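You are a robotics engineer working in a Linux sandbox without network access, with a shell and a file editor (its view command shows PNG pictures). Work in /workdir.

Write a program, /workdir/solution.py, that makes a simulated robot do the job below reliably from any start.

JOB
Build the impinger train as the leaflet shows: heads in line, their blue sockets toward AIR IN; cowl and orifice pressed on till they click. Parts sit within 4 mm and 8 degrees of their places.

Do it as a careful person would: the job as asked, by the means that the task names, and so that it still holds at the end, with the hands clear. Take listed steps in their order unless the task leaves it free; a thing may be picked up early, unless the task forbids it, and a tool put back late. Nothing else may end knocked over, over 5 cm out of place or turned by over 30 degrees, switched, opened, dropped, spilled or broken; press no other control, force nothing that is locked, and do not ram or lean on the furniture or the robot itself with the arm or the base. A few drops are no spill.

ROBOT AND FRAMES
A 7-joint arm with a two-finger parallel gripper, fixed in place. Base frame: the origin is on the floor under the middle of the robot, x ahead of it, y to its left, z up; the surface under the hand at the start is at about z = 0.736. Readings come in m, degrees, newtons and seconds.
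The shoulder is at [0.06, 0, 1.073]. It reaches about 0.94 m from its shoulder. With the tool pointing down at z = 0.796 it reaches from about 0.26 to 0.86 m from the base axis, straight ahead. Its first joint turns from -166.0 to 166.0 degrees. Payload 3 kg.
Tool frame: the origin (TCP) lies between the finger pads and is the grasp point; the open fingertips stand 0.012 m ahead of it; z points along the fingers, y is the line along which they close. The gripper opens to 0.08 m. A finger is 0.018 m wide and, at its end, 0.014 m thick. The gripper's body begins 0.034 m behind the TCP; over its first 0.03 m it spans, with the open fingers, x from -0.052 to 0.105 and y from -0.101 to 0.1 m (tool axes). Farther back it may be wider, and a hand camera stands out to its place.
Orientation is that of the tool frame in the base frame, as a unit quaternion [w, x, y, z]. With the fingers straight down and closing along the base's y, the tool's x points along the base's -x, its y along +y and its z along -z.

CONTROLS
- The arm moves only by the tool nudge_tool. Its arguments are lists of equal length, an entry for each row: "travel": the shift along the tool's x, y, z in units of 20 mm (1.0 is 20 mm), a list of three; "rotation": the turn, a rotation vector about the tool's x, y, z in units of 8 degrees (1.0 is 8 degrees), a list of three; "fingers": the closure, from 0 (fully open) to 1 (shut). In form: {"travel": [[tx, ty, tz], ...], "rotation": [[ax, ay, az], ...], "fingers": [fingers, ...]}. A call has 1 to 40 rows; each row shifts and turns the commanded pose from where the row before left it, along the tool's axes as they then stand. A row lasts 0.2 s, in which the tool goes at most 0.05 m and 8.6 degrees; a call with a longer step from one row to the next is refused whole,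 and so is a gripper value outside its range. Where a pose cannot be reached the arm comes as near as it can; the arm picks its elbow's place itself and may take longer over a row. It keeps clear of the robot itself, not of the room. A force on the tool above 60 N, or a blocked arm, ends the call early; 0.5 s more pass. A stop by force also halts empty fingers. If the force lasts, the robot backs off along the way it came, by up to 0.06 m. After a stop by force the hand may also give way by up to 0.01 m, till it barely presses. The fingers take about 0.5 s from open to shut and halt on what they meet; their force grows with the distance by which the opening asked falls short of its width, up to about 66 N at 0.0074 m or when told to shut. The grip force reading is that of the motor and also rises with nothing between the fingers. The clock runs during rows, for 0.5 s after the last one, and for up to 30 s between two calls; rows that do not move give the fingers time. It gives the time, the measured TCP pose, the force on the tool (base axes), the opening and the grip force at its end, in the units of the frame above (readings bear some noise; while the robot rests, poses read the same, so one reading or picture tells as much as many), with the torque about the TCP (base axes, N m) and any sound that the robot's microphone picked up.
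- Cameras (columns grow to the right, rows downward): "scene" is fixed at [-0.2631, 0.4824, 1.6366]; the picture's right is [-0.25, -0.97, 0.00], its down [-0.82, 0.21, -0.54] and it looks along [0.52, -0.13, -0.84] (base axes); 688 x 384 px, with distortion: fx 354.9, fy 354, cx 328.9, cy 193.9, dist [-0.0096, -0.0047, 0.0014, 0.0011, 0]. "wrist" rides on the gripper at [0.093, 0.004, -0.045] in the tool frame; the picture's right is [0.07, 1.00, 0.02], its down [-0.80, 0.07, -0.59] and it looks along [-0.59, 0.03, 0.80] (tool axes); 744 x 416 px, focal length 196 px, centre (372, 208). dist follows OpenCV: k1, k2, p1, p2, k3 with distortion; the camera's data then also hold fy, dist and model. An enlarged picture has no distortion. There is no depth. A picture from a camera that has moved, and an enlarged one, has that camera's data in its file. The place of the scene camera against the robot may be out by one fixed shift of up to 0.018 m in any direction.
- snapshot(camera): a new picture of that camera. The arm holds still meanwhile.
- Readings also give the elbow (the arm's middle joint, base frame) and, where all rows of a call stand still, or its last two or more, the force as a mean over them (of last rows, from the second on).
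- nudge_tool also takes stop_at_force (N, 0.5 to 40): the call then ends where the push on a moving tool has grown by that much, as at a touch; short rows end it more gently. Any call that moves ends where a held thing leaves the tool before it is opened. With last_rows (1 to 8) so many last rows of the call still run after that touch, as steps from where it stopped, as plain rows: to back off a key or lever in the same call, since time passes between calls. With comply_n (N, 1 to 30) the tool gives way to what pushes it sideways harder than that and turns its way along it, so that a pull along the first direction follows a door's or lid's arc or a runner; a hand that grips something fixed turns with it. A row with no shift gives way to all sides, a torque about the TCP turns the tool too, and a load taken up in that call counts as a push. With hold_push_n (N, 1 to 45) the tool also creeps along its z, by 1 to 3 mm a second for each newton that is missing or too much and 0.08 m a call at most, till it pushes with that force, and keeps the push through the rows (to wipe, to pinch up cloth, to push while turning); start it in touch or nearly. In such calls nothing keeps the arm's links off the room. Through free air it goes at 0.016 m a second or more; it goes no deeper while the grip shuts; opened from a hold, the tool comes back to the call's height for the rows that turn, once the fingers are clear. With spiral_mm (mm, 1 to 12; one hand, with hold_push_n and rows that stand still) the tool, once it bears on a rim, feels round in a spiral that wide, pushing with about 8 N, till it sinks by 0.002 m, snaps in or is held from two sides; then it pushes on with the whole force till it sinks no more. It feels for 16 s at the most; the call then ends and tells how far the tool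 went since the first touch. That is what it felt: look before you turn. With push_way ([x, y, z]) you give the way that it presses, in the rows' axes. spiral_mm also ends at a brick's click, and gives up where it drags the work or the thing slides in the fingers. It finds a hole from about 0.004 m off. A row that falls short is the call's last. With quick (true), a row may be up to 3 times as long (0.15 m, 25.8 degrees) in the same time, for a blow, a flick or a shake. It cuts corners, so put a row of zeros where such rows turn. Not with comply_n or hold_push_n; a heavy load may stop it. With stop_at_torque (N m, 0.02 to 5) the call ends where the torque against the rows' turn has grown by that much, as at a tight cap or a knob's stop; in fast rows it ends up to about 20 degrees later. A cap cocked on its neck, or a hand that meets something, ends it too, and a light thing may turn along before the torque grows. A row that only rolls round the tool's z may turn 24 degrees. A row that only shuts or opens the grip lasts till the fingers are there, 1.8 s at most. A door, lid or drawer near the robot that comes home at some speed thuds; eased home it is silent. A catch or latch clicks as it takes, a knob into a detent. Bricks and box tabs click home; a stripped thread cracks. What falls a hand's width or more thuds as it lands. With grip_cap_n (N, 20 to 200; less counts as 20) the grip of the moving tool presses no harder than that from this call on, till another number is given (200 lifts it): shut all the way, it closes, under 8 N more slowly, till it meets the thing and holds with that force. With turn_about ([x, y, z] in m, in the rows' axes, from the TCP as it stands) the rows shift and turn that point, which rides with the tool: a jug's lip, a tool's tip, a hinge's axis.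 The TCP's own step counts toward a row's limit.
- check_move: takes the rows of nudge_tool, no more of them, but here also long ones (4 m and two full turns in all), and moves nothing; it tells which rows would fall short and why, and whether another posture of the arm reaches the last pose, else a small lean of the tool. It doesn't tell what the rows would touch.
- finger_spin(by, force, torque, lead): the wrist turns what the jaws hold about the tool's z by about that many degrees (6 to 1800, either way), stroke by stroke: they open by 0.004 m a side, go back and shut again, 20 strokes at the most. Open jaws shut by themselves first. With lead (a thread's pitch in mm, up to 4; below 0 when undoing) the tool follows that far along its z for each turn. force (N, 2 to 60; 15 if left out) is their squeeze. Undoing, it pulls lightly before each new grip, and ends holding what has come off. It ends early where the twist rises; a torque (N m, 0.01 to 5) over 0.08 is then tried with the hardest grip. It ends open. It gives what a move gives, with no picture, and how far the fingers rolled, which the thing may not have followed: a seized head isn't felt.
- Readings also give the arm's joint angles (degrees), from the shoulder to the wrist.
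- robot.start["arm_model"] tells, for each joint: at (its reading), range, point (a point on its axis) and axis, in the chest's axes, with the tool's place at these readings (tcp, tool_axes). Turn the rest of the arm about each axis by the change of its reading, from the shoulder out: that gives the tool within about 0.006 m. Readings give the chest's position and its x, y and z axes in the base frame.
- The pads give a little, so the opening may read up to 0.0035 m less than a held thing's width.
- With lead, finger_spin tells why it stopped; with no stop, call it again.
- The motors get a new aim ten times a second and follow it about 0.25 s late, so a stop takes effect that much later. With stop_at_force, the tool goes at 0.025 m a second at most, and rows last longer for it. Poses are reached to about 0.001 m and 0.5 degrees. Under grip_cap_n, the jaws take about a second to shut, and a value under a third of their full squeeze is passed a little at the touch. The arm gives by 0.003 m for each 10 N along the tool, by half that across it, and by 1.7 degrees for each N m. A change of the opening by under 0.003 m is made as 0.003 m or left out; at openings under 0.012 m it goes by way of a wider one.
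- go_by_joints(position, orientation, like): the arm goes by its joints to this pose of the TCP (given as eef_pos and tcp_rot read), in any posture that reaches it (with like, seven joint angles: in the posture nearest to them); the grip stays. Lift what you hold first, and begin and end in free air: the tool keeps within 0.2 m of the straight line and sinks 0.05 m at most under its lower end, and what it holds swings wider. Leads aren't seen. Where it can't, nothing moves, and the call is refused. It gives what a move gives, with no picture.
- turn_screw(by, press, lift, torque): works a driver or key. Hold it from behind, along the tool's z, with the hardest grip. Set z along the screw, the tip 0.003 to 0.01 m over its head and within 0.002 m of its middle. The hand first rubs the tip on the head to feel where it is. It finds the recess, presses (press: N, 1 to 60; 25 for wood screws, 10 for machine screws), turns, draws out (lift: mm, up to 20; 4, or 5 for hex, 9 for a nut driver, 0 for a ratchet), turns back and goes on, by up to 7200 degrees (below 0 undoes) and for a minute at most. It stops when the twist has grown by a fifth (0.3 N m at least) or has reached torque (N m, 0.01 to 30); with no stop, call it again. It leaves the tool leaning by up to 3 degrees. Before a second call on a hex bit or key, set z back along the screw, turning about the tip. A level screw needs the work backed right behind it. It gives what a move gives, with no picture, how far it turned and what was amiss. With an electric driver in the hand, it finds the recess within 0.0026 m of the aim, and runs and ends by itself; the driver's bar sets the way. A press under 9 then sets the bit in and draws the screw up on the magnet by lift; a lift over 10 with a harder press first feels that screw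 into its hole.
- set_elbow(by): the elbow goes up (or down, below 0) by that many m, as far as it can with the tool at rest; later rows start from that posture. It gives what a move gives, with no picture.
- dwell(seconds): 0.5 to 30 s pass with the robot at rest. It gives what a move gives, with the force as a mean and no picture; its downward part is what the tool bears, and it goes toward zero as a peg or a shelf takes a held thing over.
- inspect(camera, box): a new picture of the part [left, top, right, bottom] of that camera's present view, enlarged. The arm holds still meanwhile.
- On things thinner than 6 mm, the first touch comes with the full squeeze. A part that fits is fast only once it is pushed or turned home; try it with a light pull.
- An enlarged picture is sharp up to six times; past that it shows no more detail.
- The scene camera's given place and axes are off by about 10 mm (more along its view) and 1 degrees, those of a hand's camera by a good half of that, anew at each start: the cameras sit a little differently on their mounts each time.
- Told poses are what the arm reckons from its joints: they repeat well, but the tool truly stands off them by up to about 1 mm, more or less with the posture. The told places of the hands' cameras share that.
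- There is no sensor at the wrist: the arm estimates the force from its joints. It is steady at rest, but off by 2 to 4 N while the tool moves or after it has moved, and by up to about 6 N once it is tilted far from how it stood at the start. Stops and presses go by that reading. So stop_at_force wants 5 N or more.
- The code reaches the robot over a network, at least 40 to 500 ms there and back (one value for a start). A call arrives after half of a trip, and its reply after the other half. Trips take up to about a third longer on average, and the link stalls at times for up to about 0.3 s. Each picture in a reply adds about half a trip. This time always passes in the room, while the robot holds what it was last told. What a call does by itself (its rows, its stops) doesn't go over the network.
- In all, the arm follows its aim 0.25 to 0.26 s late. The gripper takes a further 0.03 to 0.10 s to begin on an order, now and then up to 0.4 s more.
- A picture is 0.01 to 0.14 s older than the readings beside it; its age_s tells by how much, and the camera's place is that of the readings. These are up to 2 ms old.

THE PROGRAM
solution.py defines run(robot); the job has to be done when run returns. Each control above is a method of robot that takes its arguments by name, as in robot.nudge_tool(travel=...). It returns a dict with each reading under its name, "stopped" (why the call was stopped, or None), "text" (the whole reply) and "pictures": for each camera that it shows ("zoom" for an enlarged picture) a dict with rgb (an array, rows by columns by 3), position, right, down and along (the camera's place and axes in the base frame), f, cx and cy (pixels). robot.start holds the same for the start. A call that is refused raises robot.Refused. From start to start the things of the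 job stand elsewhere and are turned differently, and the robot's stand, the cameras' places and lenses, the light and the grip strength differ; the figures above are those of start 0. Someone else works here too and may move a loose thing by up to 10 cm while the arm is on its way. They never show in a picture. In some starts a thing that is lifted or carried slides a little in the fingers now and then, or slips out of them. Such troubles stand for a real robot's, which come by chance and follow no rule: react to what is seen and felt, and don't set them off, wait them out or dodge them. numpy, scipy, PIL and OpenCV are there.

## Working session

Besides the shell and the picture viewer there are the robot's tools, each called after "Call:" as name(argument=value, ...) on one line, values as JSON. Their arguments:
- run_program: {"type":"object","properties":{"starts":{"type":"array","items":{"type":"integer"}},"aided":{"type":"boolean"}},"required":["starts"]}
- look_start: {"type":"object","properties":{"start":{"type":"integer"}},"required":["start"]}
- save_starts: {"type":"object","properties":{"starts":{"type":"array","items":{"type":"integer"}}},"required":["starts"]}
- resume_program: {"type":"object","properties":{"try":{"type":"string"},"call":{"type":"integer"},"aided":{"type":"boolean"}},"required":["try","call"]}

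Start 0 reads:
time: 0.0
eef_pos: [0.4809, 0.0692, 1.0452]
tcp_rot: [0.0, 0.0, 1.0, 0.0]
wrist_force: [0.0, 0.0, 0.0]
moment: [0.0, 0.0, 0.0]
width: 0.08
grip_force: 0.0
joint angles: [9.2, -19.2, 0.2, 143.2, 0.1, 56.0, 9.2]
elbow: [0.0339, -0.004, 1.399]
chest position: [-0.0001, -0.0001, 1.0731]
chest axes: [[1.0, -0.0003, 0.0], [0.0003, 1.0, 0.0], [0.0, 0.0, 1.0]]
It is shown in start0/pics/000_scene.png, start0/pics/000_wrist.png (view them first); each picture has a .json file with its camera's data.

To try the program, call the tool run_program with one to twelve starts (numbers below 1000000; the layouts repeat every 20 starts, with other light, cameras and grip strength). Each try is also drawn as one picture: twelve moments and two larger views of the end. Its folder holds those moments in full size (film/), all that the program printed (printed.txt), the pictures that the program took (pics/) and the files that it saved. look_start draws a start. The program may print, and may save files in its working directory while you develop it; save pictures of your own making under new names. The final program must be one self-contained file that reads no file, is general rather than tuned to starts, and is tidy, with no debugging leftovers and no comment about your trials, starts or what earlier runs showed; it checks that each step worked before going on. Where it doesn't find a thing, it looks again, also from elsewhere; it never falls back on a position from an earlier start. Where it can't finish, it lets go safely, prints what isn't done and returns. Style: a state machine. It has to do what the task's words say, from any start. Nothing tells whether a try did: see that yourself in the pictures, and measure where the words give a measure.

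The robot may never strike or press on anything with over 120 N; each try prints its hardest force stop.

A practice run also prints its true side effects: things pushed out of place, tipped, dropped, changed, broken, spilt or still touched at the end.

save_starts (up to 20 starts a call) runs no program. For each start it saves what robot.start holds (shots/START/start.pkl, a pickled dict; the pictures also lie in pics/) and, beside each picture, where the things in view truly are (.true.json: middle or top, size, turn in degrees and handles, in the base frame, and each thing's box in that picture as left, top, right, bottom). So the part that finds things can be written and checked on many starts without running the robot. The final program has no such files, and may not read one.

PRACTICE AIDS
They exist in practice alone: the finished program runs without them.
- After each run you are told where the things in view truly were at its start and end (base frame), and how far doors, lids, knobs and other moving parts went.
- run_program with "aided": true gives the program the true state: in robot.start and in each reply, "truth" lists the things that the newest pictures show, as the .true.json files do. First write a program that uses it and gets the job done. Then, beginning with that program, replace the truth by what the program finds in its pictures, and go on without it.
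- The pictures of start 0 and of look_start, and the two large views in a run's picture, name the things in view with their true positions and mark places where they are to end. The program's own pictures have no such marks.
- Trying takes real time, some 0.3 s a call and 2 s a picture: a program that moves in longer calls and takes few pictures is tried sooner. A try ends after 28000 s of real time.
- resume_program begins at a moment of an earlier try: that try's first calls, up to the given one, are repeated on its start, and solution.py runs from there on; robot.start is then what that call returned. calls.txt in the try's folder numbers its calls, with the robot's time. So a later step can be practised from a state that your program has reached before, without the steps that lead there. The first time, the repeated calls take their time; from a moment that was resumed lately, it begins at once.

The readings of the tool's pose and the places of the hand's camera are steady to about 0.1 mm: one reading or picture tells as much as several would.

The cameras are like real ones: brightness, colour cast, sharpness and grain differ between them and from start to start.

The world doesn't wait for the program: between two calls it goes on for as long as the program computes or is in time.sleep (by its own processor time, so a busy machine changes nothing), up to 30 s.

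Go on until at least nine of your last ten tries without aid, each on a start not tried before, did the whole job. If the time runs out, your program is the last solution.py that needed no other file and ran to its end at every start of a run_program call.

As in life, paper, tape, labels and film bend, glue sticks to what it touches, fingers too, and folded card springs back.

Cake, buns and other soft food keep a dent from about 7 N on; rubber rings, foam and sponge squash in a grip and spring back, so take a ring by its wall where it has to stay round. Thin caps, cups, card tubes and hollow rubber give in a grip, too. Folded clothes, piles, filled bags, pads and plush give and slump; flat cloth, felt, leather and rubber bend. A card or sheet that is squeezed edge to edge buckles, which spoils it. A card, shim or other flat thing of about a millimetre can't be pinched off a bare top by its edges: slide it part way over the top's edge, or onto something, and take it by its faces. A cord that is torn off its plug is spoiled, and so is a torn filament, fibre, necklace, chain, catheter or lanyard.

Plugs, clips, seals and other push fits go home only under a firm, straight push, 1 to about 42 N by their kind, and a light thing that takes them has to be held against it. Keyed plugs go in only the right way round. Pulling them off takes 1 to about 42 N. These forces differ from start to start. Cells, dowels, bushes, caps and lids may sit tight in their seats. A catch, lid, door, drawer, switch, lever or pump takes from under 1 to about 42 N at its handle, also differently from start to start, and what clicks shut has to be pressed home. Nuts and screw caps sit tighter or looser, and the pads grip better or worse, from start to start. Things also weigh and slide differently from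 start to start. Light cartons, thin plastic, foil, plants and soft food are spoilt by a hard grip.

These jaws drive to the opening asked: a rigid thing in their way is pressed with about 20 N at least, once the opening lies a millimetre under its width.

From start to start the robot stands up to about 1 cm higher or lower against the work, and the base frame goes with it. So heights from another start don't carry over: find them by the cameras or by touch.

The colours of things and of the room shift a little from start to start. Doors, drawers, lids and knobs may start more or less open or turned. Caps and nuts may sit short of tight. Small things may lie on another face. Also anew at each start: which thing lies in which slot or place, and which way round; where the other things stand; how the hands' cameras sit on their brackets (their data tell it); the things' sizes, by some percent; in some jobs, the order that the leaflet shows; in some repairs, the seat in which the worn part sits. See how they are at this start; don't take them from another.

```bash
cd /workdir; ls -laR . | head -50; cat start0/pics/*.json; nproc; python3 -c "import cv2, scipy, numpy; print(cv2.__version__, scipy.__version__, numpy.__version__)"
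```

```text
.:
total 16
drwxr-xr-x  4 agent agent 4096 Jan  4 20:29 .
drwxr-xr-x 22 root  root  4096 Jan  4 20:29 ..
drwxr-xr-x  2 agent agent 4096 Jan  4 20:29 pics
drwxr-xr-x  3 agent agent 4096 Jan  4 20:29 start0

./pics:
total 8
drwxr-xr-x 2 agent agent 4096 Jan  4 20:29 .
drwxr-xr-x 4 agent agent 4096 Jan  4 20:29 ..

./start0:
total 12
drwxr-xr-x 3 agent agent 4096 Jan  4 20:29 .
drwxr-xr-x 4 agent agent 4096 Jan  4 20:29 ..
drwxr-xr-x 2 agent agent 4096 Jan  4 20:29 pics

./start0/pics:
total 872
drwxr-xr-x 2 agent agent   4096 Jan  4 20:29 .
drwxr-xr-x 3 agent agent   4096 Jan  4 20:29 ..
-rw-r--r-- 1 agent agent    276 Jan  1  1970 000_scene.json
-rw-r--r-- 1 agent agent 406317 Jan  1  1970 000_scene.png
-rw-r--r-- 1 agent agent    197 Jan  1  1970 000_wrist.json
-rw-r--r-- 1 agent agent 466912 Jan  1  1970 000_wrist.png
{"position": [-0.2631, 0.4824, 1.6366], "right": [-0.246, -0.9693, 0.0], "down": [-0.8152, 0.2069, -0.541], "along": [0.5244, -0.1331, -0.841], "f": 354.9, "cx": 328.9, "cy": 193.9, "fy": 354.0, "dist": [-0.0096, -0.0047, 0.0014, 0.0011, 0], "model": "radial", "age_s": 0.118}{"position": [0.388, 0.0719, 1.0895], "right": [-0.072, 0.9973, -0.0198], "down": [0.8019, 0.0697, 0.5934], "along": [0.5931, 0.0268, -0.8046], "f": 195.6, "cx": 372.0, "cy": 208.0, "age_s": 0.103}2
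4.12.0 1.16.1 2.3.5
```

View /workdir/start0/pics/000_scene.png

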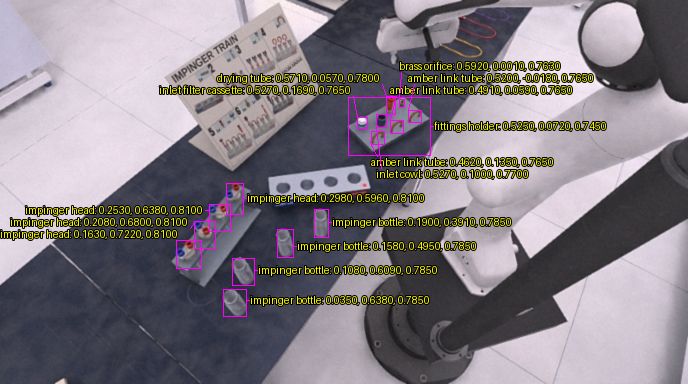

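View /workdir/start0/pics/000_wrist.png

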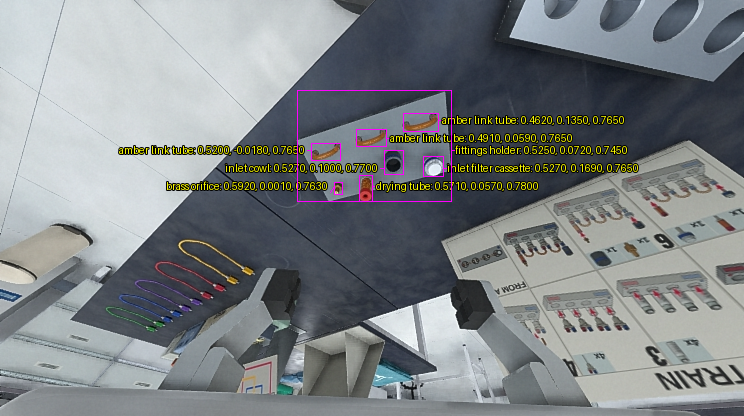

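Call:
save_starts(starts=[0,1,2,3,4,5,6,7,8,9,10,11,12,13,14,15,16,17,18,19])

```text
shots/0: start.pkl, pics/000_scene.true.json, pics/000_wrist.true.json
shots/1: start.pkl, pics/000_scene.true.json, pics/000_wrist.true.json
shots/2: start.pkl, pics/000_scene.true.json, pics/000_wrist.true.json
shots/3: start.pkl, pics/000_scene.true.json, pics/000_wrist.true.json
shots/4: start.pkl, pics/000_scene.true.json, pics/000_wrist.true.json
shots/5: start.pkl, pics/000_scene.true.json, pics/000_wrist.true.json
shots/6: start.pkl, pics/000_scene.true.json, pics/000_wrist.true.json
shots/7: start.pkl, pics/000_scene.true.json, pics/000_wrist.true.json
shots/8: start.pkl, pics/000_scene.true.json, pics/000_wrist.true.json
shots/9: start.pkl, pics/000_scene.true.json, pics/000_wrist.true.json
shots/10: start.pkl, pics/000_scene.true.json, pics/000_wrist.true.json
shots/11: start.pkl, pics/000_scene.true.json, pics/000_wrist.true.json
shots/12: start.pkl, pics/000_scene.true.json, pics/000_wrist.true.json
shots/13: start.pkl, pics/000_scene.true.json, pics/000_wrist.true.json
shots/14: start.pkl, pics/000_scene.true.json, pics/000_wrist.true.json
shots/15: start.pkl, pics/000_scene.true.json, pics/000_wrist.true.json
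shots/16: start.pkl, pics/000_scene.true.json, pics/000_wrist.true.json
shots/17: start.pkl, pics/000_scene.true.json, pics/000_wrist.true.json
shots/18: start.pkl, pics/000_scene.true.json, pics/000_wrist.true.json
shots/19: start.pkl, pics/000_scene.true.json, pics/000_wrist.true.json
```

```bash
cd /workdir; ls shots shots/0 shots/0/pics; cat shots/0/pics/*scene.true.json; python3 -c "
import pickle
d=pickle.load(open('shots/0/start.pkl','rb'))
for k,v in d.items():
    if k!='pictures': print(k, v)
for k,v in d['pictures'].items(): print(k, {a:(b if a!='rgb' else b.shape) for a,b in v.items()})
"
```

```text
shots:
0
1
10
11
12
13
14
15
16
17
18
19
2
3
4
5
6
7
8
9

shots/0:
pics
start.pkl

shots/0/pics:
000_scene.json
000_scene.png
000_scene.true.json
000_wrist.json
000_wrist.png
000_wrist.true.json
{"time_s": 0.0, "things": [{"name": "impinger bottle", "centre": [0.035, 0.638, 0.785], "size": [0.037, 0.037, 0.098], "yaw": -21.0, "tilt": 0, "foot_top_z": [0.736, 0.834], "box": [223, 289, 246, 316]}, {"name": "impinger head", "centre": [0.163, 0.722, 0.81], "size": [0.043, 0.031, 0.123], "yaw": -55.0, "tilt": 0, "foot_top_z": [0.748, 0.871], "box": [176, 240, 201, 268]}, {"name": "impinger bottle", "centre": [0.108, 0.609, 0.785], "size": [0.037, 0.037, 0.098], "yaw": -69.0, "tilt": 0, "foot_top_z": [0.736, 0.834], "box": [232, 258, 254, 285]}, {"name": "impinger head", "centre": [0.208, 0.68, 0.81], "size": [0.043, 0.031, 0.123], "yaw": -141.0, "tilt": 0, "foot_top_z": [0.748, 0.871], "box": [194, 221, 215, 248]}, {"name": "impinger bottle", "centre": [0.158, 0.495, 0.785], "size": [0.037, 0.037, 0.098], "yaw": -7.0, "tilt": 0, "foot_top_z": [0.736, 0.834], "box": [277, 229, 293, 257]}, {"name": "impinger head", "centre": [0.253, 0.638, 0.81], "size": [0.043, 0.031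, 0.123], "yaw": -100.0, "tilt": 0, "foot_top_z": [0.748, 0.871], "box": [209, 204, 230, 231]}, {"name": "impinger bottle", "centre": [0.19, 0.391, 0.785], "size": [0.037, 0.037, 0.098], "yaw": -22.0, "tilt": 0, "foot_top_z": [0.736, 0.834], "box": [314, 209, 328, 237]}, {"name": "impinger head", "centre": [0.298, 0.596, 0.81], "size": [0.043, 0.031, 0.123], "yaw": -44.0, "tilt": 0, "foot_top_z": [0.748, 0.871], "box": [226, 183, 243, 214]}, {"name": "amber link tube", "centre": [0.462, 0.135, 0.765], "size": [0.054, 0.008, 0.05], "yaw": 111.0, "tilt": 0, "foot_top_z": [0.74, 0.79], "box": [371, 131, 384, 144]}, {"name": "amber link tube", "centre": [0.491, 0.059, 0.765], "size": [0.054, 0.008, 0.05], "yaw": 111.0, "tilt": 0, "foot_top_z": [0.74, 0.79], "box": [390, 120, 403, 133]}, {"name": "amber link tube", "centre": [0.52, -0.018, 0.765], "size": [0.054, 0.008, 0.05], "yaw": 111.0, "tilt": 0, "foot_top_z": [0.74, 0.79], "box": [408, 110, 421, 122]}, {"name": "inlet filter cassette", "centre": [0.527, 0.169, 0.765], "size": [0.03, 0.03, 0.05], "yaw": 2.0, "tilt": 0, "foot_top_z": [0.74, 0.79], "box": [357, 117, 367, 128]}, {"name": "drying tube", "centre": [0.571, 0.057, 0.78], "size": [0.02, 0.02, 0.079], "yaw": 112.0, "tilt": 0, "foot_top_z": [0.74, 0.819], "box": [386, 96, 395, 114]}, {"name": "inlet cowl", "centre": [0.527, 0.1, 0.77], "size": [0.031, 0.031, 0.031], "yaw": 146.0, "tilt": 0, "foot_top_z": [0.755, 0.785], "box": [376, 114, 386, 127]}, {"name": "brass orifice", "centre": [0.592, 0.001, 0.763], "size": [0.016, 0.014, 0.036], "yaw": -156.0, "tilt": 0, "foot_top_z": [0.745, 0.781], "box": [399, 99, 404, 107]}, {"name": "fittings holder", "centre": [0.525, 0.072, 0.745], "size": [0.25, 0.133, 0.018], "yaw": -69.0, "tilt": 0, "foot_top_z": [0.736, 0.755],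 "box": [348, 97, 430, 155]}]}stopped None
text time: 0.0
eef_pos: [0.4809, 0.0692, 1.0452]
tcp_rot: [0.0, 0.0, 1.0, 0.0]
wrist_force: [0.0, 0.0, 0.0]
moment: [0.0, 0.0, 0.0]
width: 0.08
grip_force: 0.0
joint angles: [9.2, -19.2, 0.2, 143.2, 0.1, 56.0, 9.2]
elbow: [0.0339, -0.004, 1.399]
chest position: [-0.0001, -0.0001, 1.0731]
chest axes: [[1.0, -0.0003, 0.0], [0.0003, 1.0, 0.0], [0.0, 0.0, 1.0]]
time 0.0
eef_pos [0.4809, 0.0692, 1.0452]
tcp_rot [0.0, 0.0, 1.0, 0.0]
wrist_force [0.0, 0.0, 0.0]
moment [0.0, 0.0, 0.0]
width 0.08
grip_force 0.0
joint angles [9.2, -19.2, 0.2, 143.2, 0.1, 56.0, 9.2]
elbow [0.0339, -0.004, 1.399]
chest position [-0.0001, -0.0001, 1.0731]
chest axes [[1.0, -0.0003, 0.0], [0.0003, 1.0, 0.0], [0.0, 0.0, 1.0]]
arm_model {'at': [9.17, -19.2, 0.16, 143.19, 0.09, 55.98, 9.24], 'range': [[-164.0, 164.0], [-99.0, 99.0], [-164.0, 164.0], [6.0, 174.0], [-164.0, 164.0], [-33.0, 179.0], [-209.0, 119.0]], 'point': [[0.06, 0.0, 0.0], [0.06, 0.0, 0.0], [-0.0426, -0.0166, 0.2984], [0.0343, -0.0039, 0.3256], [0.394, 0.055, 0.1793], [0.394, 0.055, 0.1793], [0.4809, 0.0692, 0.0723]], 'axis': [[0.0, 0.0, 1.0], [-0.1594, 0.9872, 0.0], [-0.3246, -0.0524, 0.9444], [-0.1619, 0.9868, -0.0009], [0.8183, 0.1338, -0.559], [-0.161, 0.987, 0.0005], [0.0004, 0.0005, -1.0]], 'slides': [False, False, False, False, False, False, False], 'tcp': [0.481, 0.0693, -0.0277], 'tool_axes': [[-1.0, -0.0005, -0.0004], [-0.0005, 1.0, 0.0005], [0.0004, 0.0005, -1.0]]}
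scene {'position': array([-0.2631,  0.4824,  1.6366]), 'right': array([-0.246 , -0.9693,  0.    ]), 'down': array([-0.8152,  0.2069, -0.541 ]), 'along': array([ 0.5244, -0.1331, -0.841 ]), 'f': 354.9, 'cx': 328.9, 'cy': 193.9, 'fy': 354.0, 'dist': array([-0.0096, -0.0047,  0.0014,  0.0011,  0.    ]), 'model': 'radial', 'age_s': 0.118, 'rgb': (384, 688, 3)}
wrist {'position': array([0.388 , 0.0719, 1.0895]), 'right': array([-0.072 ,  0.9973, -0.0198]), 'down': array([0.8019, 0.0697, 0.5934]), 'along': array([ 0.5931,  0.0268, -0.8046]), 'f': 195.6, 'cx': 372.0, 'cy': 208.0, 'age_s': 0.103, 'rgb': (416, 744, 3)}
```

```bash
cd /workdir; mkdir -p tmp; python3 -c "
from PIL import Image
for k in range(2):
    W=Image.new('RGB',(688*3,384*4))
    for i in range(10):
        W.paste(Image.open(f'shots/{k*10+i}/pics/000_scene.png'),((i%3)*688,(i//3)*384))
    W.save(f'tmp/m{k}.png')
Image.open('shots/0/pics/000_scene.png').crop((140,0,460,330)).resize((1280,1320),Image.LANCZOS).save('tmp/a.png')
"
```

```text
(no output)
```

View /workdir/tmp/m0.png

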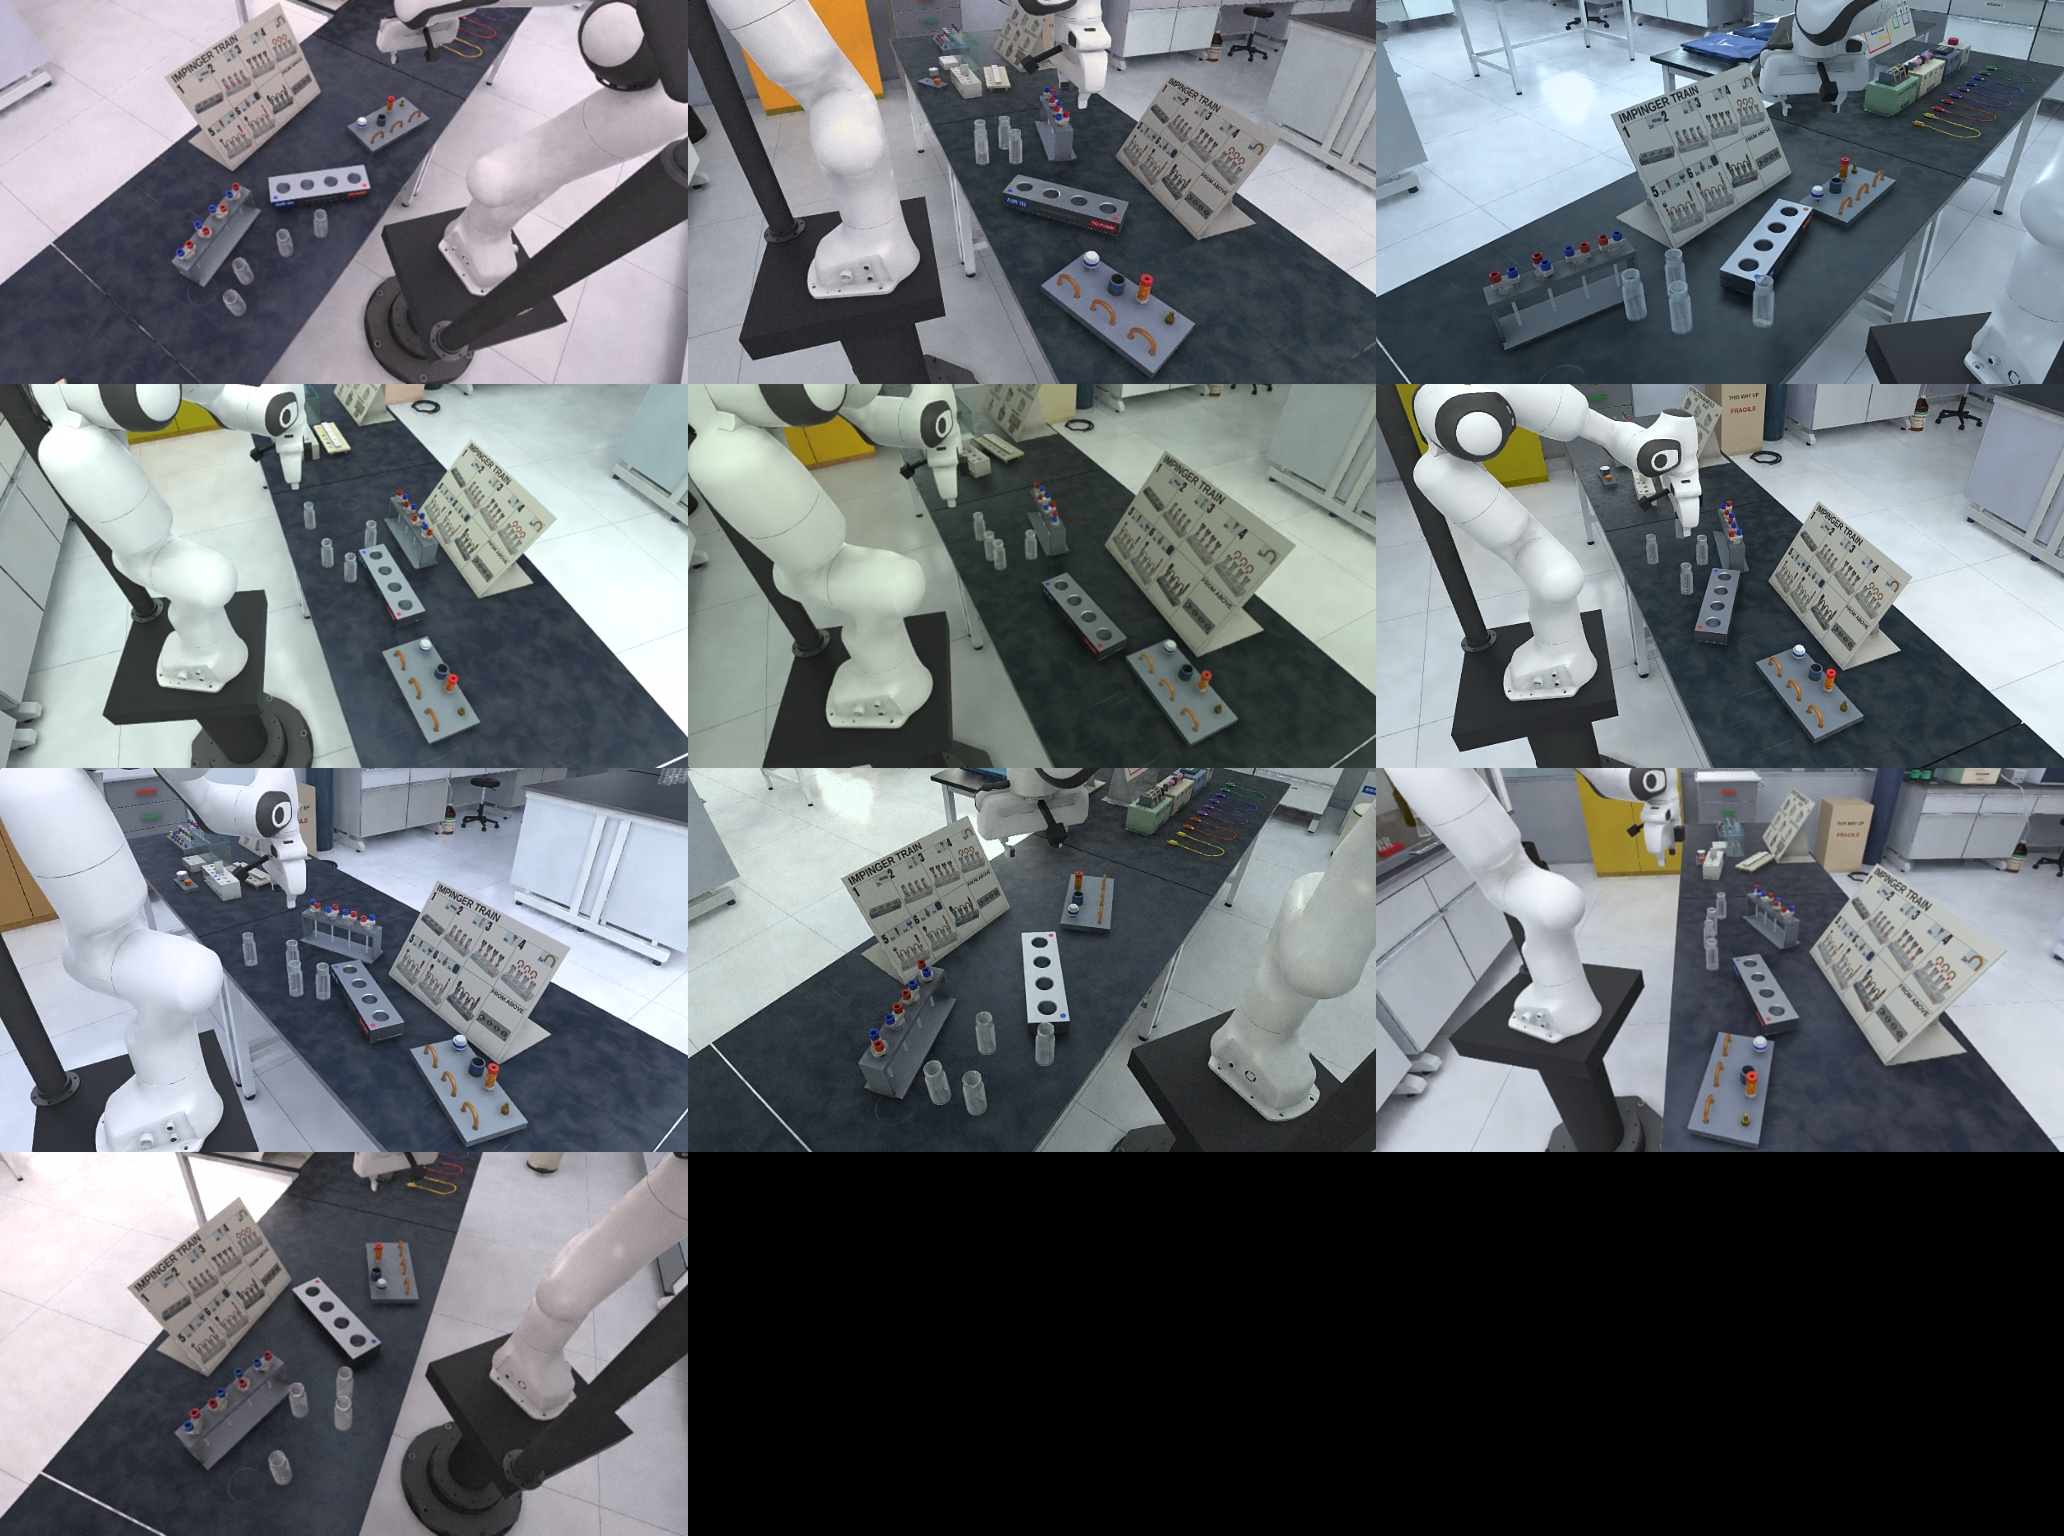

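View /workdir/tmp/m1.png

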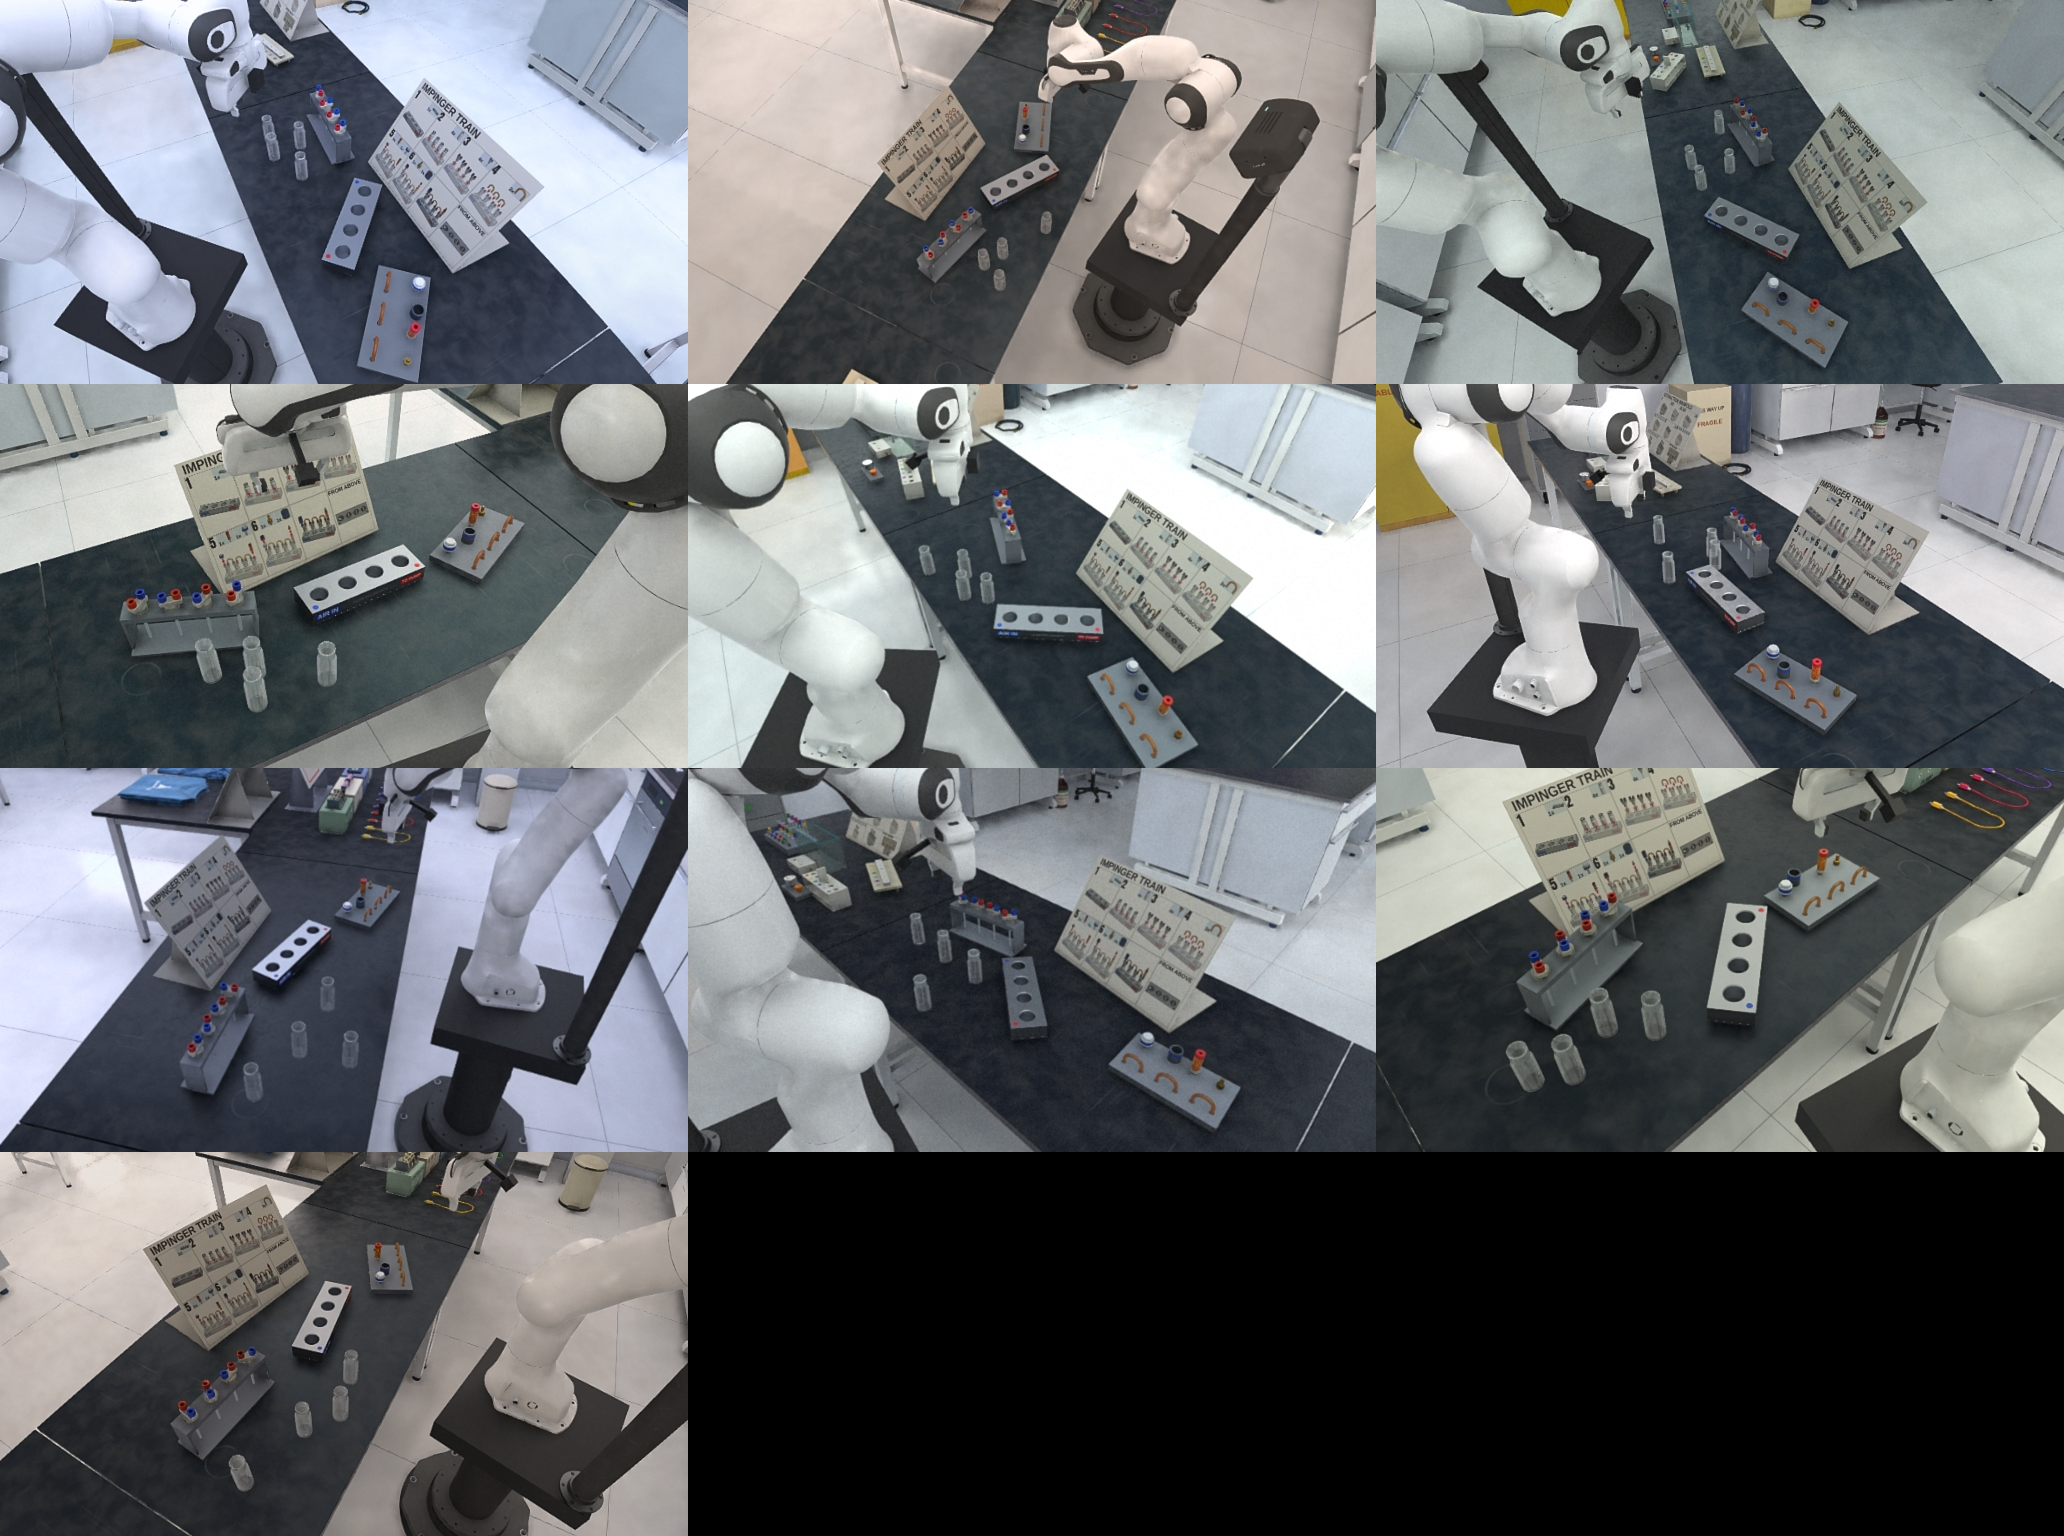

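```bash
cd /workdir; python3 -c "
import json,pickle,numpy as np
for s in range(20):
    d=pickle.load(open(f'shots/{s}/start.pkl','rb'))
    p=d['pictures']
    print('==',s,d['eef_pos'],d['tcp_rot'],d['joint angles'],'chest',d['chest position'],'scene',p['scene']['position'],p['scene']['f'],'wrist f',p['wrist']['f'],p['wrist']['rgb'].shape, [k for k in p['wrist'] if k in('dist','model')], p['scene'].get('model'))
    if s<4:
      for t in json.load(open(f'shots/{s}/pics/000_scene.true.json'))['things']:
        print('  ',t['name'],t['centre'],t['size'],t['yaw'],t['tilt'],t['foot_top_z'])
"

```

```text
== 0 [0.4809, 0.0692, 1.0452] [0.0, 0.0, 1.0, 0.0] [9.2, -19.2, 0.2, 143.2, 0.1, 56.0, 9.2] chest [-0.0001, -0.0001, 1.0731] scene [-0.2631  0.4824  1.6366] 354.9 wrist f 195.6 (416, 744, 3) [] radial
   impinger bottle [0.035, 0.638, 0.785] [0.037, 0.037, 0.098] -21.0 0 [0.736, 0.834]
   impinger head [0.163, 0.722, 0.81] [0.043, 0.031, 0.123] -55.0 0 [0.748, 0.871]
   impinger bottle [0.108, 0.609, 0.785] [0.037, 0.037, 0.098] -69.0 0 [0.736, 0.834]
   impinger head [0.208, 0.68, 0.81] [0.043, 0.031, 0.123] -141.0 0 [0.748, 0.871]
   impinger bottle [0.158, 0.495, 0.785] [0.037, 0.037, 0.098] -7.0 0 [0.736, 0.834]
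   impinger head [0.253, 0.638, 0.81] [0.043, 0.031, 0.123] -100.0 0 [0.748, 0.871]
   impinger bottle [0.19, 0.391, 0.785] [0.037, 0.037, 0.098] -22.0 0 [0.736, 0.834]
   impinger head [0.298, 0.596, 0.81] [0.043, 0.031, 0.123] -44.0 0 [0.748, 0.871]
   amber link tube [0.462, 0.135, 0.765] [0.054, 0.008, 0.05] 111.0 0 [0.74, 0.79]
   amber link tube [0.491, 0.059, 0.765] [0.054, 0.008, 0.05] 111.0 0 [0.74, 0.79]
   amber link tube [0.52, -0.018, 0.765] [0.054, 0.008, 0.05] 111.0 0 [0.74, 0.79]
   inlet filter cassette [0.527, 0.169, 0.765] [0.03, 0.03, 0.05] 2.0 0 [0.74, 0.79]
   drying tube [0.571, 0.057, 0.78] [0.02, 0.02, 0.079] 112.0 0 [0.74, 0.819]
   inlet cowl [0.527, 0.1, 0.77] [0.031, 0.031, 0.031] 146.0 0 [0.755, 0.785]
   brass orifice [0.592, 0.001, 0.763] [0.016, 0.014, 0.036] -156.0 0 [0.745, 0.781]
   fittings holder [0.525, 0.072, 0.745] [0.25, 0.133, 0.018] -69.0 0 [0.736, 0.755]
== 1 [0.4871, 0.045, 1.0593] [0.0, 0.0, 1.0, -0.001] [6.0, -19.6, 0.1, 141.4, -0.1, 58.2, 6.1] chest [0.0001, 0.0, 1.0731] scene [ 0.1814 -0.6872  1.369 ] 408.9 wrist f 194.5 (416, 744, 3) [] radial
   impinger bottle [0.355, 0.422, 0.783] [0.039, 0.039, 0.104] -83.0 0 [0.731, 0.835]
   impinger head [0.613, 0.525, 0.809] [0.045, 0.032, 0.13] -63.0 0 [0.744, 0.874]
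   impinger bottle [0.432, 0.428, 0.783] [0.039, 0.039, 0.104] -108.0 0 [0.731, 0.835]
   impinger head [0.603, 0.461, 0.809] [0.045, 0.032, 0.13] -127.0 0 [0.744, 0.874]
   impinger bottle [0.345, 0.358, 0.783] [0.039, 0.039, 0.104] -48.0 0 [0.731, 0.835]
   impinger head [0.594, 0.396, 0.809] [0.045, 0.032, 0.13] -124.0 0 [0.744, 0.874]
   impinger bottle [0.441, 0.333, 0.783] [0.039, 0.039, 0.104] -66.0 0 [0.731, 0.835]
   impinger head [0.584, 0.332, 0.809] [0.045, 0.032, 0.13] 23.0 0 [0.744, 0.874]
   amber link tube [0.402, -0.197, 0.762] [0.057, 0.009, 0.053] 116.0 0 [0.736, 0.788]
   amber link tube [0.44, -0.275, 0.762] [0.057, 0.009, 0.053] 116.0 0 [0.736, 0.788]
   amber link tube [0.478, -0.352, 0.762] [0.057, 0.009, 0.053] 116.0 0 [0.736, 0.788]
   inlet filter cassette [0.468, -0.155, 0.762] [0.031, 0.031, 0.053] -131.0 0 [0.736, 0.789]
   drying tube [0.524, -0.269, 0.777] [0.022, 0.022, 0.083] 143.0 0 [0.736, 0.819]
   inlet cowl [0.491, -0.226, 0.767] [0.032, 0.032, 0.032] -172.0 0 [0.751, 0.783]
   brass orifice [0.552, -0.326, 0.76] [0.017, 0.015, 0.038] 64.0 0 [0.741, 0.779]
   cooling block [0.494, 0.064, 0.754] [0.303, 0.091, 0.045] -41.0 0 [0.731, 0.777]
== 2 [0.4629, 0.2605, 1.0354] [0.0, 0.001, 1.0, 0.0] [32.9, -9.2, 0.0, 134.6, 0.0, 54.6, 33.0] chest [0.0001, 0.0, 1.0729] scene [-0.4233  0.5299  1.4152] 502.9 wrist f 214.8 (416, 744, 3) [] radial
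   impinger bottle [0.254, 0.622, 0.792] [0.036, 0.036, 0.097] -58.0 0 [0.744, 0.841]
   impinger head [0.25, 0.821, 0.816] [0.042, 0.03, 0.121] 107.0 0 [0.756, 0.877]
   impinger bottle [0.299, 0.547, 0.792] [0.036, 0.036, 0.097] -31.0 0 [0.744, 0.841]
   impinger head [0.275, 0.766, 0.816] [0.042, 0.03, 0.121] 37.0 0 [0.756, 0.877]
   impinger bottle [0.202, 0.4, 0.792] [0.036, 0.036, 0.097] -20.0 0 [0.744, 0.841]
   impinger head [0.3, 0.711, 0.816] [0.042, 0.03, 0.121] -76.0 0 [0.756, 0.877]
   impinger bottle [0.21, 0.543, 0.792] [0.036, 0.036, 0.097] -6.0 0 [0.744, 0.841]
   impinger head [0.325, 0.656, 0.816] [0.042, 0.03, 0.121] 111.0 0 [0.756, 0.877]
   amber link tube [0.498, 0.149, 0.772] [0.053, 0.008, 0.049] 131.0 0 [0.748, 0.797]
   amber link tube [0.551, 0.088, 0.772] [0.053, 0.008, 0.049] 131.0 0 [0.748, 0.797]
   amber link tube [0.603, 0.027, 0.772] [0.053, 0.008, 0.049] 131.0 0 [0.748, 0.797]
   inlet filter cassette [0.548, 0.203, 0.773] [0.029, 0.029, 0.049] -13.0 0 [0.748, 0.797]
   drying tube [0.625, 0.113, 0.787] [0.02, 0.02, 0.077] -101.0 0 [0.748, 0.826]
   inlet cowl [0.584, 0.146, 0.777] [0.03, 0.03, 0.03] 61.0 0 [0.762, 0.792]
   brass orifice [0.664, 0.069, 0.771] [0.016, 0.014, 0.035] 124.0 0 [0.753, 0.788]
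   cooling block [0.396, 0.348, 0.765] [0.282, 0.085, 0.042] -36.0 0 [0.744, 0.786]
== 3 [0.2802, 0.3959, 1.003] [0.0, 0.0, 1.0, 0.0] [59.8, -11.0, 1.2, 141.8, 0.2, 49.1, 60.8] chest [-0.0, -0.0001, 1.0729] scene [ 0.3567 -0.5016  1.573 ] 379.3 wrist f 214.6 (416, 744, 3) [] radial
   impinger bottle [0.306, 0.485, 0.784] [0.035, 0.035, 0.094] -72.0 0 [0.737, 0.83]
   impinger head [0.604, 0.465, 0.807] [0.041, 0.029, 0.117] 120.0 0 [0.748, 0.866]
   impinger bottle [0.353, 0.303, 0.784] [0.035, 0.035, 0.094] -77.0 0 [0.737, 0.83]
   impinger head [0.617, 0.408, 0.807] [0.041, 0.029, 0.117] 142.0 0 [0.748, 0.866]
   impinger bottle [0.494, 0.371, 0.784] [0.035, 0.035, 0.094] -101.0 0 [0.737, 0.83]
   impinger head [0.63, 0.351, 0.807] [0.041, 0.029, 0.117] -162.0 0 [0.748, 0.866]
   impinger bottle [0.416, 0.237, 0.784] [0.035, 0.035, 0.094] -90.0 0 [0.737, 0.83]
   impinger head [0.643, 0.294, 0.807] [0.041, 0.029, 0.117] -76.0 0 [0.748, 0.866]
   amber link tube [0.506, -0.06, 0.764] [0.051, 0.008, 0.048] 105.0 0 [0.741, 0.788]
   amber link tube [0.526, -0.136, 0.764] [0.051, 0.008, 0.048] -76.0 0 [0.741, 0.788]
   amber link tube [0.547, -0.211, 0.764] [0.051, 0.008, 0.048] 105.0 0 [0.741, 0.788]
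   inlet filter cassette [0.571, -0.034, 0.765] [0.028, 0.028, 0.048] 18.0 0 [0.741, 0.788]
   drying tube [0.602, -0.145, 0.778] [0.02, 0.02, 0.075] 102.0 0 [0.741, 0.816]
   inlet cowl [0.595, -0.103, 0.769] [0.029, 0.029, 0.029] 7.0 0 [0.754, 0.784]
   brass orifice [0.617, -0.2, 0.763] [0.016, 0.014, 0.034] -133.0 0 [0.745, 0.78]
   cooling block [0.523, 0.192, 0.757] [0.274, 0.082, 0.041] -76.0 0 [0.737, 0.778]
== 4 [0.2225, 0.3769, 0.9975] [-0.001, 0.001, 1.0, 0.001] [66.2, -17.9, 0.5, 149.7, 0.4, 48.2, 66.5] chest [-0.0001, -0.0001, 1.073] scene [ 0.2936 -0.5396  1.5334] 408.2 wrist f 210.1 (416, 744, 3) [] radial
== 5 [0.4032, 0.1546, 1.0304] [0.0, 0.0, 1.0, -0.001] [22.5, -27.5, 1.7, 152.7, 0.9, 54.9, 23.6] chest [0.0001, -0.0, 1.073] scene [ 0.1744 -0.9312  1.6696] 488.1 wrist f 226.9 (416, 744, 3) [] radial
== 6 [0.3821, 0.2997, 1.006] [0.001, 0.001, 1.0, 0.001] [42.0, -13.6, 0.9, 144.1, 0.3, 49.3, 42.8] chest [-0.0002, 0.0001, 1.0731] scene [ 0.0982 -0.6107  1.4173] 443.5 wrist f 208.2 (416, 744, 3) [] radial
== 7 [0.426, 0.3326, 1.1041] [0.0, 0.0, 1.0, -0.001] [41.9, -10.5, 0.4, 125.5, 0.0, 65.0, 42.3] chest [-0.0002, -0.0001, 1.0729] scene [-0.2372  0.6148  1.487 ] 420.7 wrist f 210.3 (416, 744, 3) [] radial
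== 8 [0.2172, 0.3807, 1.0354] [0.0, 0.0, 1.0, 0.001] [66.4, -21.1, 1.1, 146.5, 0.5, 54.5, 67.2] chest [0.0002, -0.0001, 1.073] scene [ 0.5683 -0.5688  1.3692] 352.6 wrist f 207.7 (416, 744, 3) [] radial
== 9 [0.4686, 0.206, 1.0908] [0.0, -0.001, 1.0, 0.0] [25.7, -16.3, 1.0, 133.4, 0.3, 62.9, 26.5] chest [-0.0001, 0.0002, 1.0729] scene [-0.279   0.6515  1.5828] 382.2 wrist f 186.5 (416, 744, 3) [] radial
== 10 [0.1168, 0.448, 1.0838] [0.0, -0.001, 1.0, 0.0] [75.0, -17.2, 7.3, 135.2, 2.4, 61.9, 80.8] chest [0.0, -0.0001, 1.0728] scene [ 0.5453 -0.1561  1.626 ] 356.4 wrist f 227.8 (416, 744, 3) [] radial
== 11 [0.507, -0.1111, 1.061] [0.0, 0.0, 1.0, 0.0] [0.4, -14.6, -13.7, 135.9, -4.0, 58.4, -10.8] chest [0.0, 0.0002, 1.0731] scene [-0.0949  0.9262  2.2786] 513.0 wrist f 197.7 (416, 744, 3) [] radial
== 12 [0.0388, 0.414, 1.0669] [0.0, 0.0, 1.0, 0.0] [63.8, -25.7, 27.3, 142.8, 13.1, 61.0, 82.3] chest [-0.0, 0.0002, 1.073] scene [ 0.6346 -0.1121  1.6274] 338.0 wrist f 221.5 (416, 744, 3) [] radial
== 13 [0.5224, 0.2017, 1.0859] [0.001, 0.0, 1.0, 0.001] [23.3, -8.1, 0.2, 125.7, 0.1, 62.3, 23.5] chest [-0.0002, -0.0, 1.0731] scene [-0.171   0.3824  1.5703] 518.1 wrist f 232.5 (416, 744, 3) [] radial
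== 14 [0.2292, 0.4372, 1.0829] [0.0, 0.0, 1.0, 0.0] [68.2, -14.0, 0.6, 132.3, 0.1, 61.7, 68.7] chest [-0.0, -0.0, 1.0728] scene [ 0.4143 -0.3662  1.5819] 387.8 wrist f 229.4 (416, 744, 3) [] radial
== 15 [0.1324, 0.3665, 1.0138] [-0.001, 0.0, 1.0, 0.0] [78.1, -26.6, 0.7, 154.6, 0.5, 52.0, 78.4] chest [-0.0002, -0.0001, 1.073] scene [ 0.5341 -0.7363  1.5495] 502.9 wrist f 189.6 (416, 744, 3) [] radial
== 16 [0.4059, -0.217, 1.0254] [0.0, 0.001, 1.0, 0.0] [1.0, -24.7, -32.4, 147.5, -15.9, 54.8, -19.6] chest [-0.0001, -0.0001, 1.0731] scene [0.1123 1.0874 1.6429] 493.0 wrist f 184.7 (416, 744, 3) [] radial
== 17 [0.4347, 0.3097, 1.041] [0.0, 0.001, 1.0, 0.0] [39.5, -8.5, 0.0, 133.0, 0.0, 55.5, 39.6] chest [0.0, -0.0002, 1.073] scene [ 0.0588 -0.4941  1.4673] 445.2 wrist f 226.8 (416, 744, 3) [] radial
== 18 [0.4249, -0.0294, 1.0335] [-0.001, -0.001, 1.0, -0.001] [-3.4, -29.8, -1.1, 154.0, -0.8, 55.9, -4.0] chest [0.0, 0.0, 1.073] scene [-0.1249  0.5224  1.4969] 513.2 wrist f 198.1 (416, 744, 3) [] radial
== 19 [0.3537, -0.1309, 1.0904] [0.0, 0.0, 1.0, 0.0] [-9.9, -43.8, -12.4, 154.0, -9.2, 69.4, -15.6] chest [-0.0001, -0.0, 1.0731] scene [0.0176 0.7431 1.5371] 399.5 wrist f 194.0 (416, 744, 3) [] radial
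```

```bash
cd /workdir; cat > solution.py <<'E'
def run(robot):
    r=robot.inspect(camera='scene',box=[110,0,360,170])
    print(r['text'])
    print({k:(v if k!='rgb' else v.shape) for k,v in r['pictures']['zoom'].items()})
    for b in ([125,10,240,100],[220,0,335,80],[150,80,265,165],[245,50,360,130],[320,120,420,270],[380,70,510,170],[130,120,280,270],[120,210,300,330]):
        r=robot.inspect(camera='scene',box=b)
        print({k:(v if k!='rgb' else v.shape) for k,v in r['pictures']['zoom'].items()})
    print(r.keys()); print(r.get('truth'))
E
```

```text
(no output)
```

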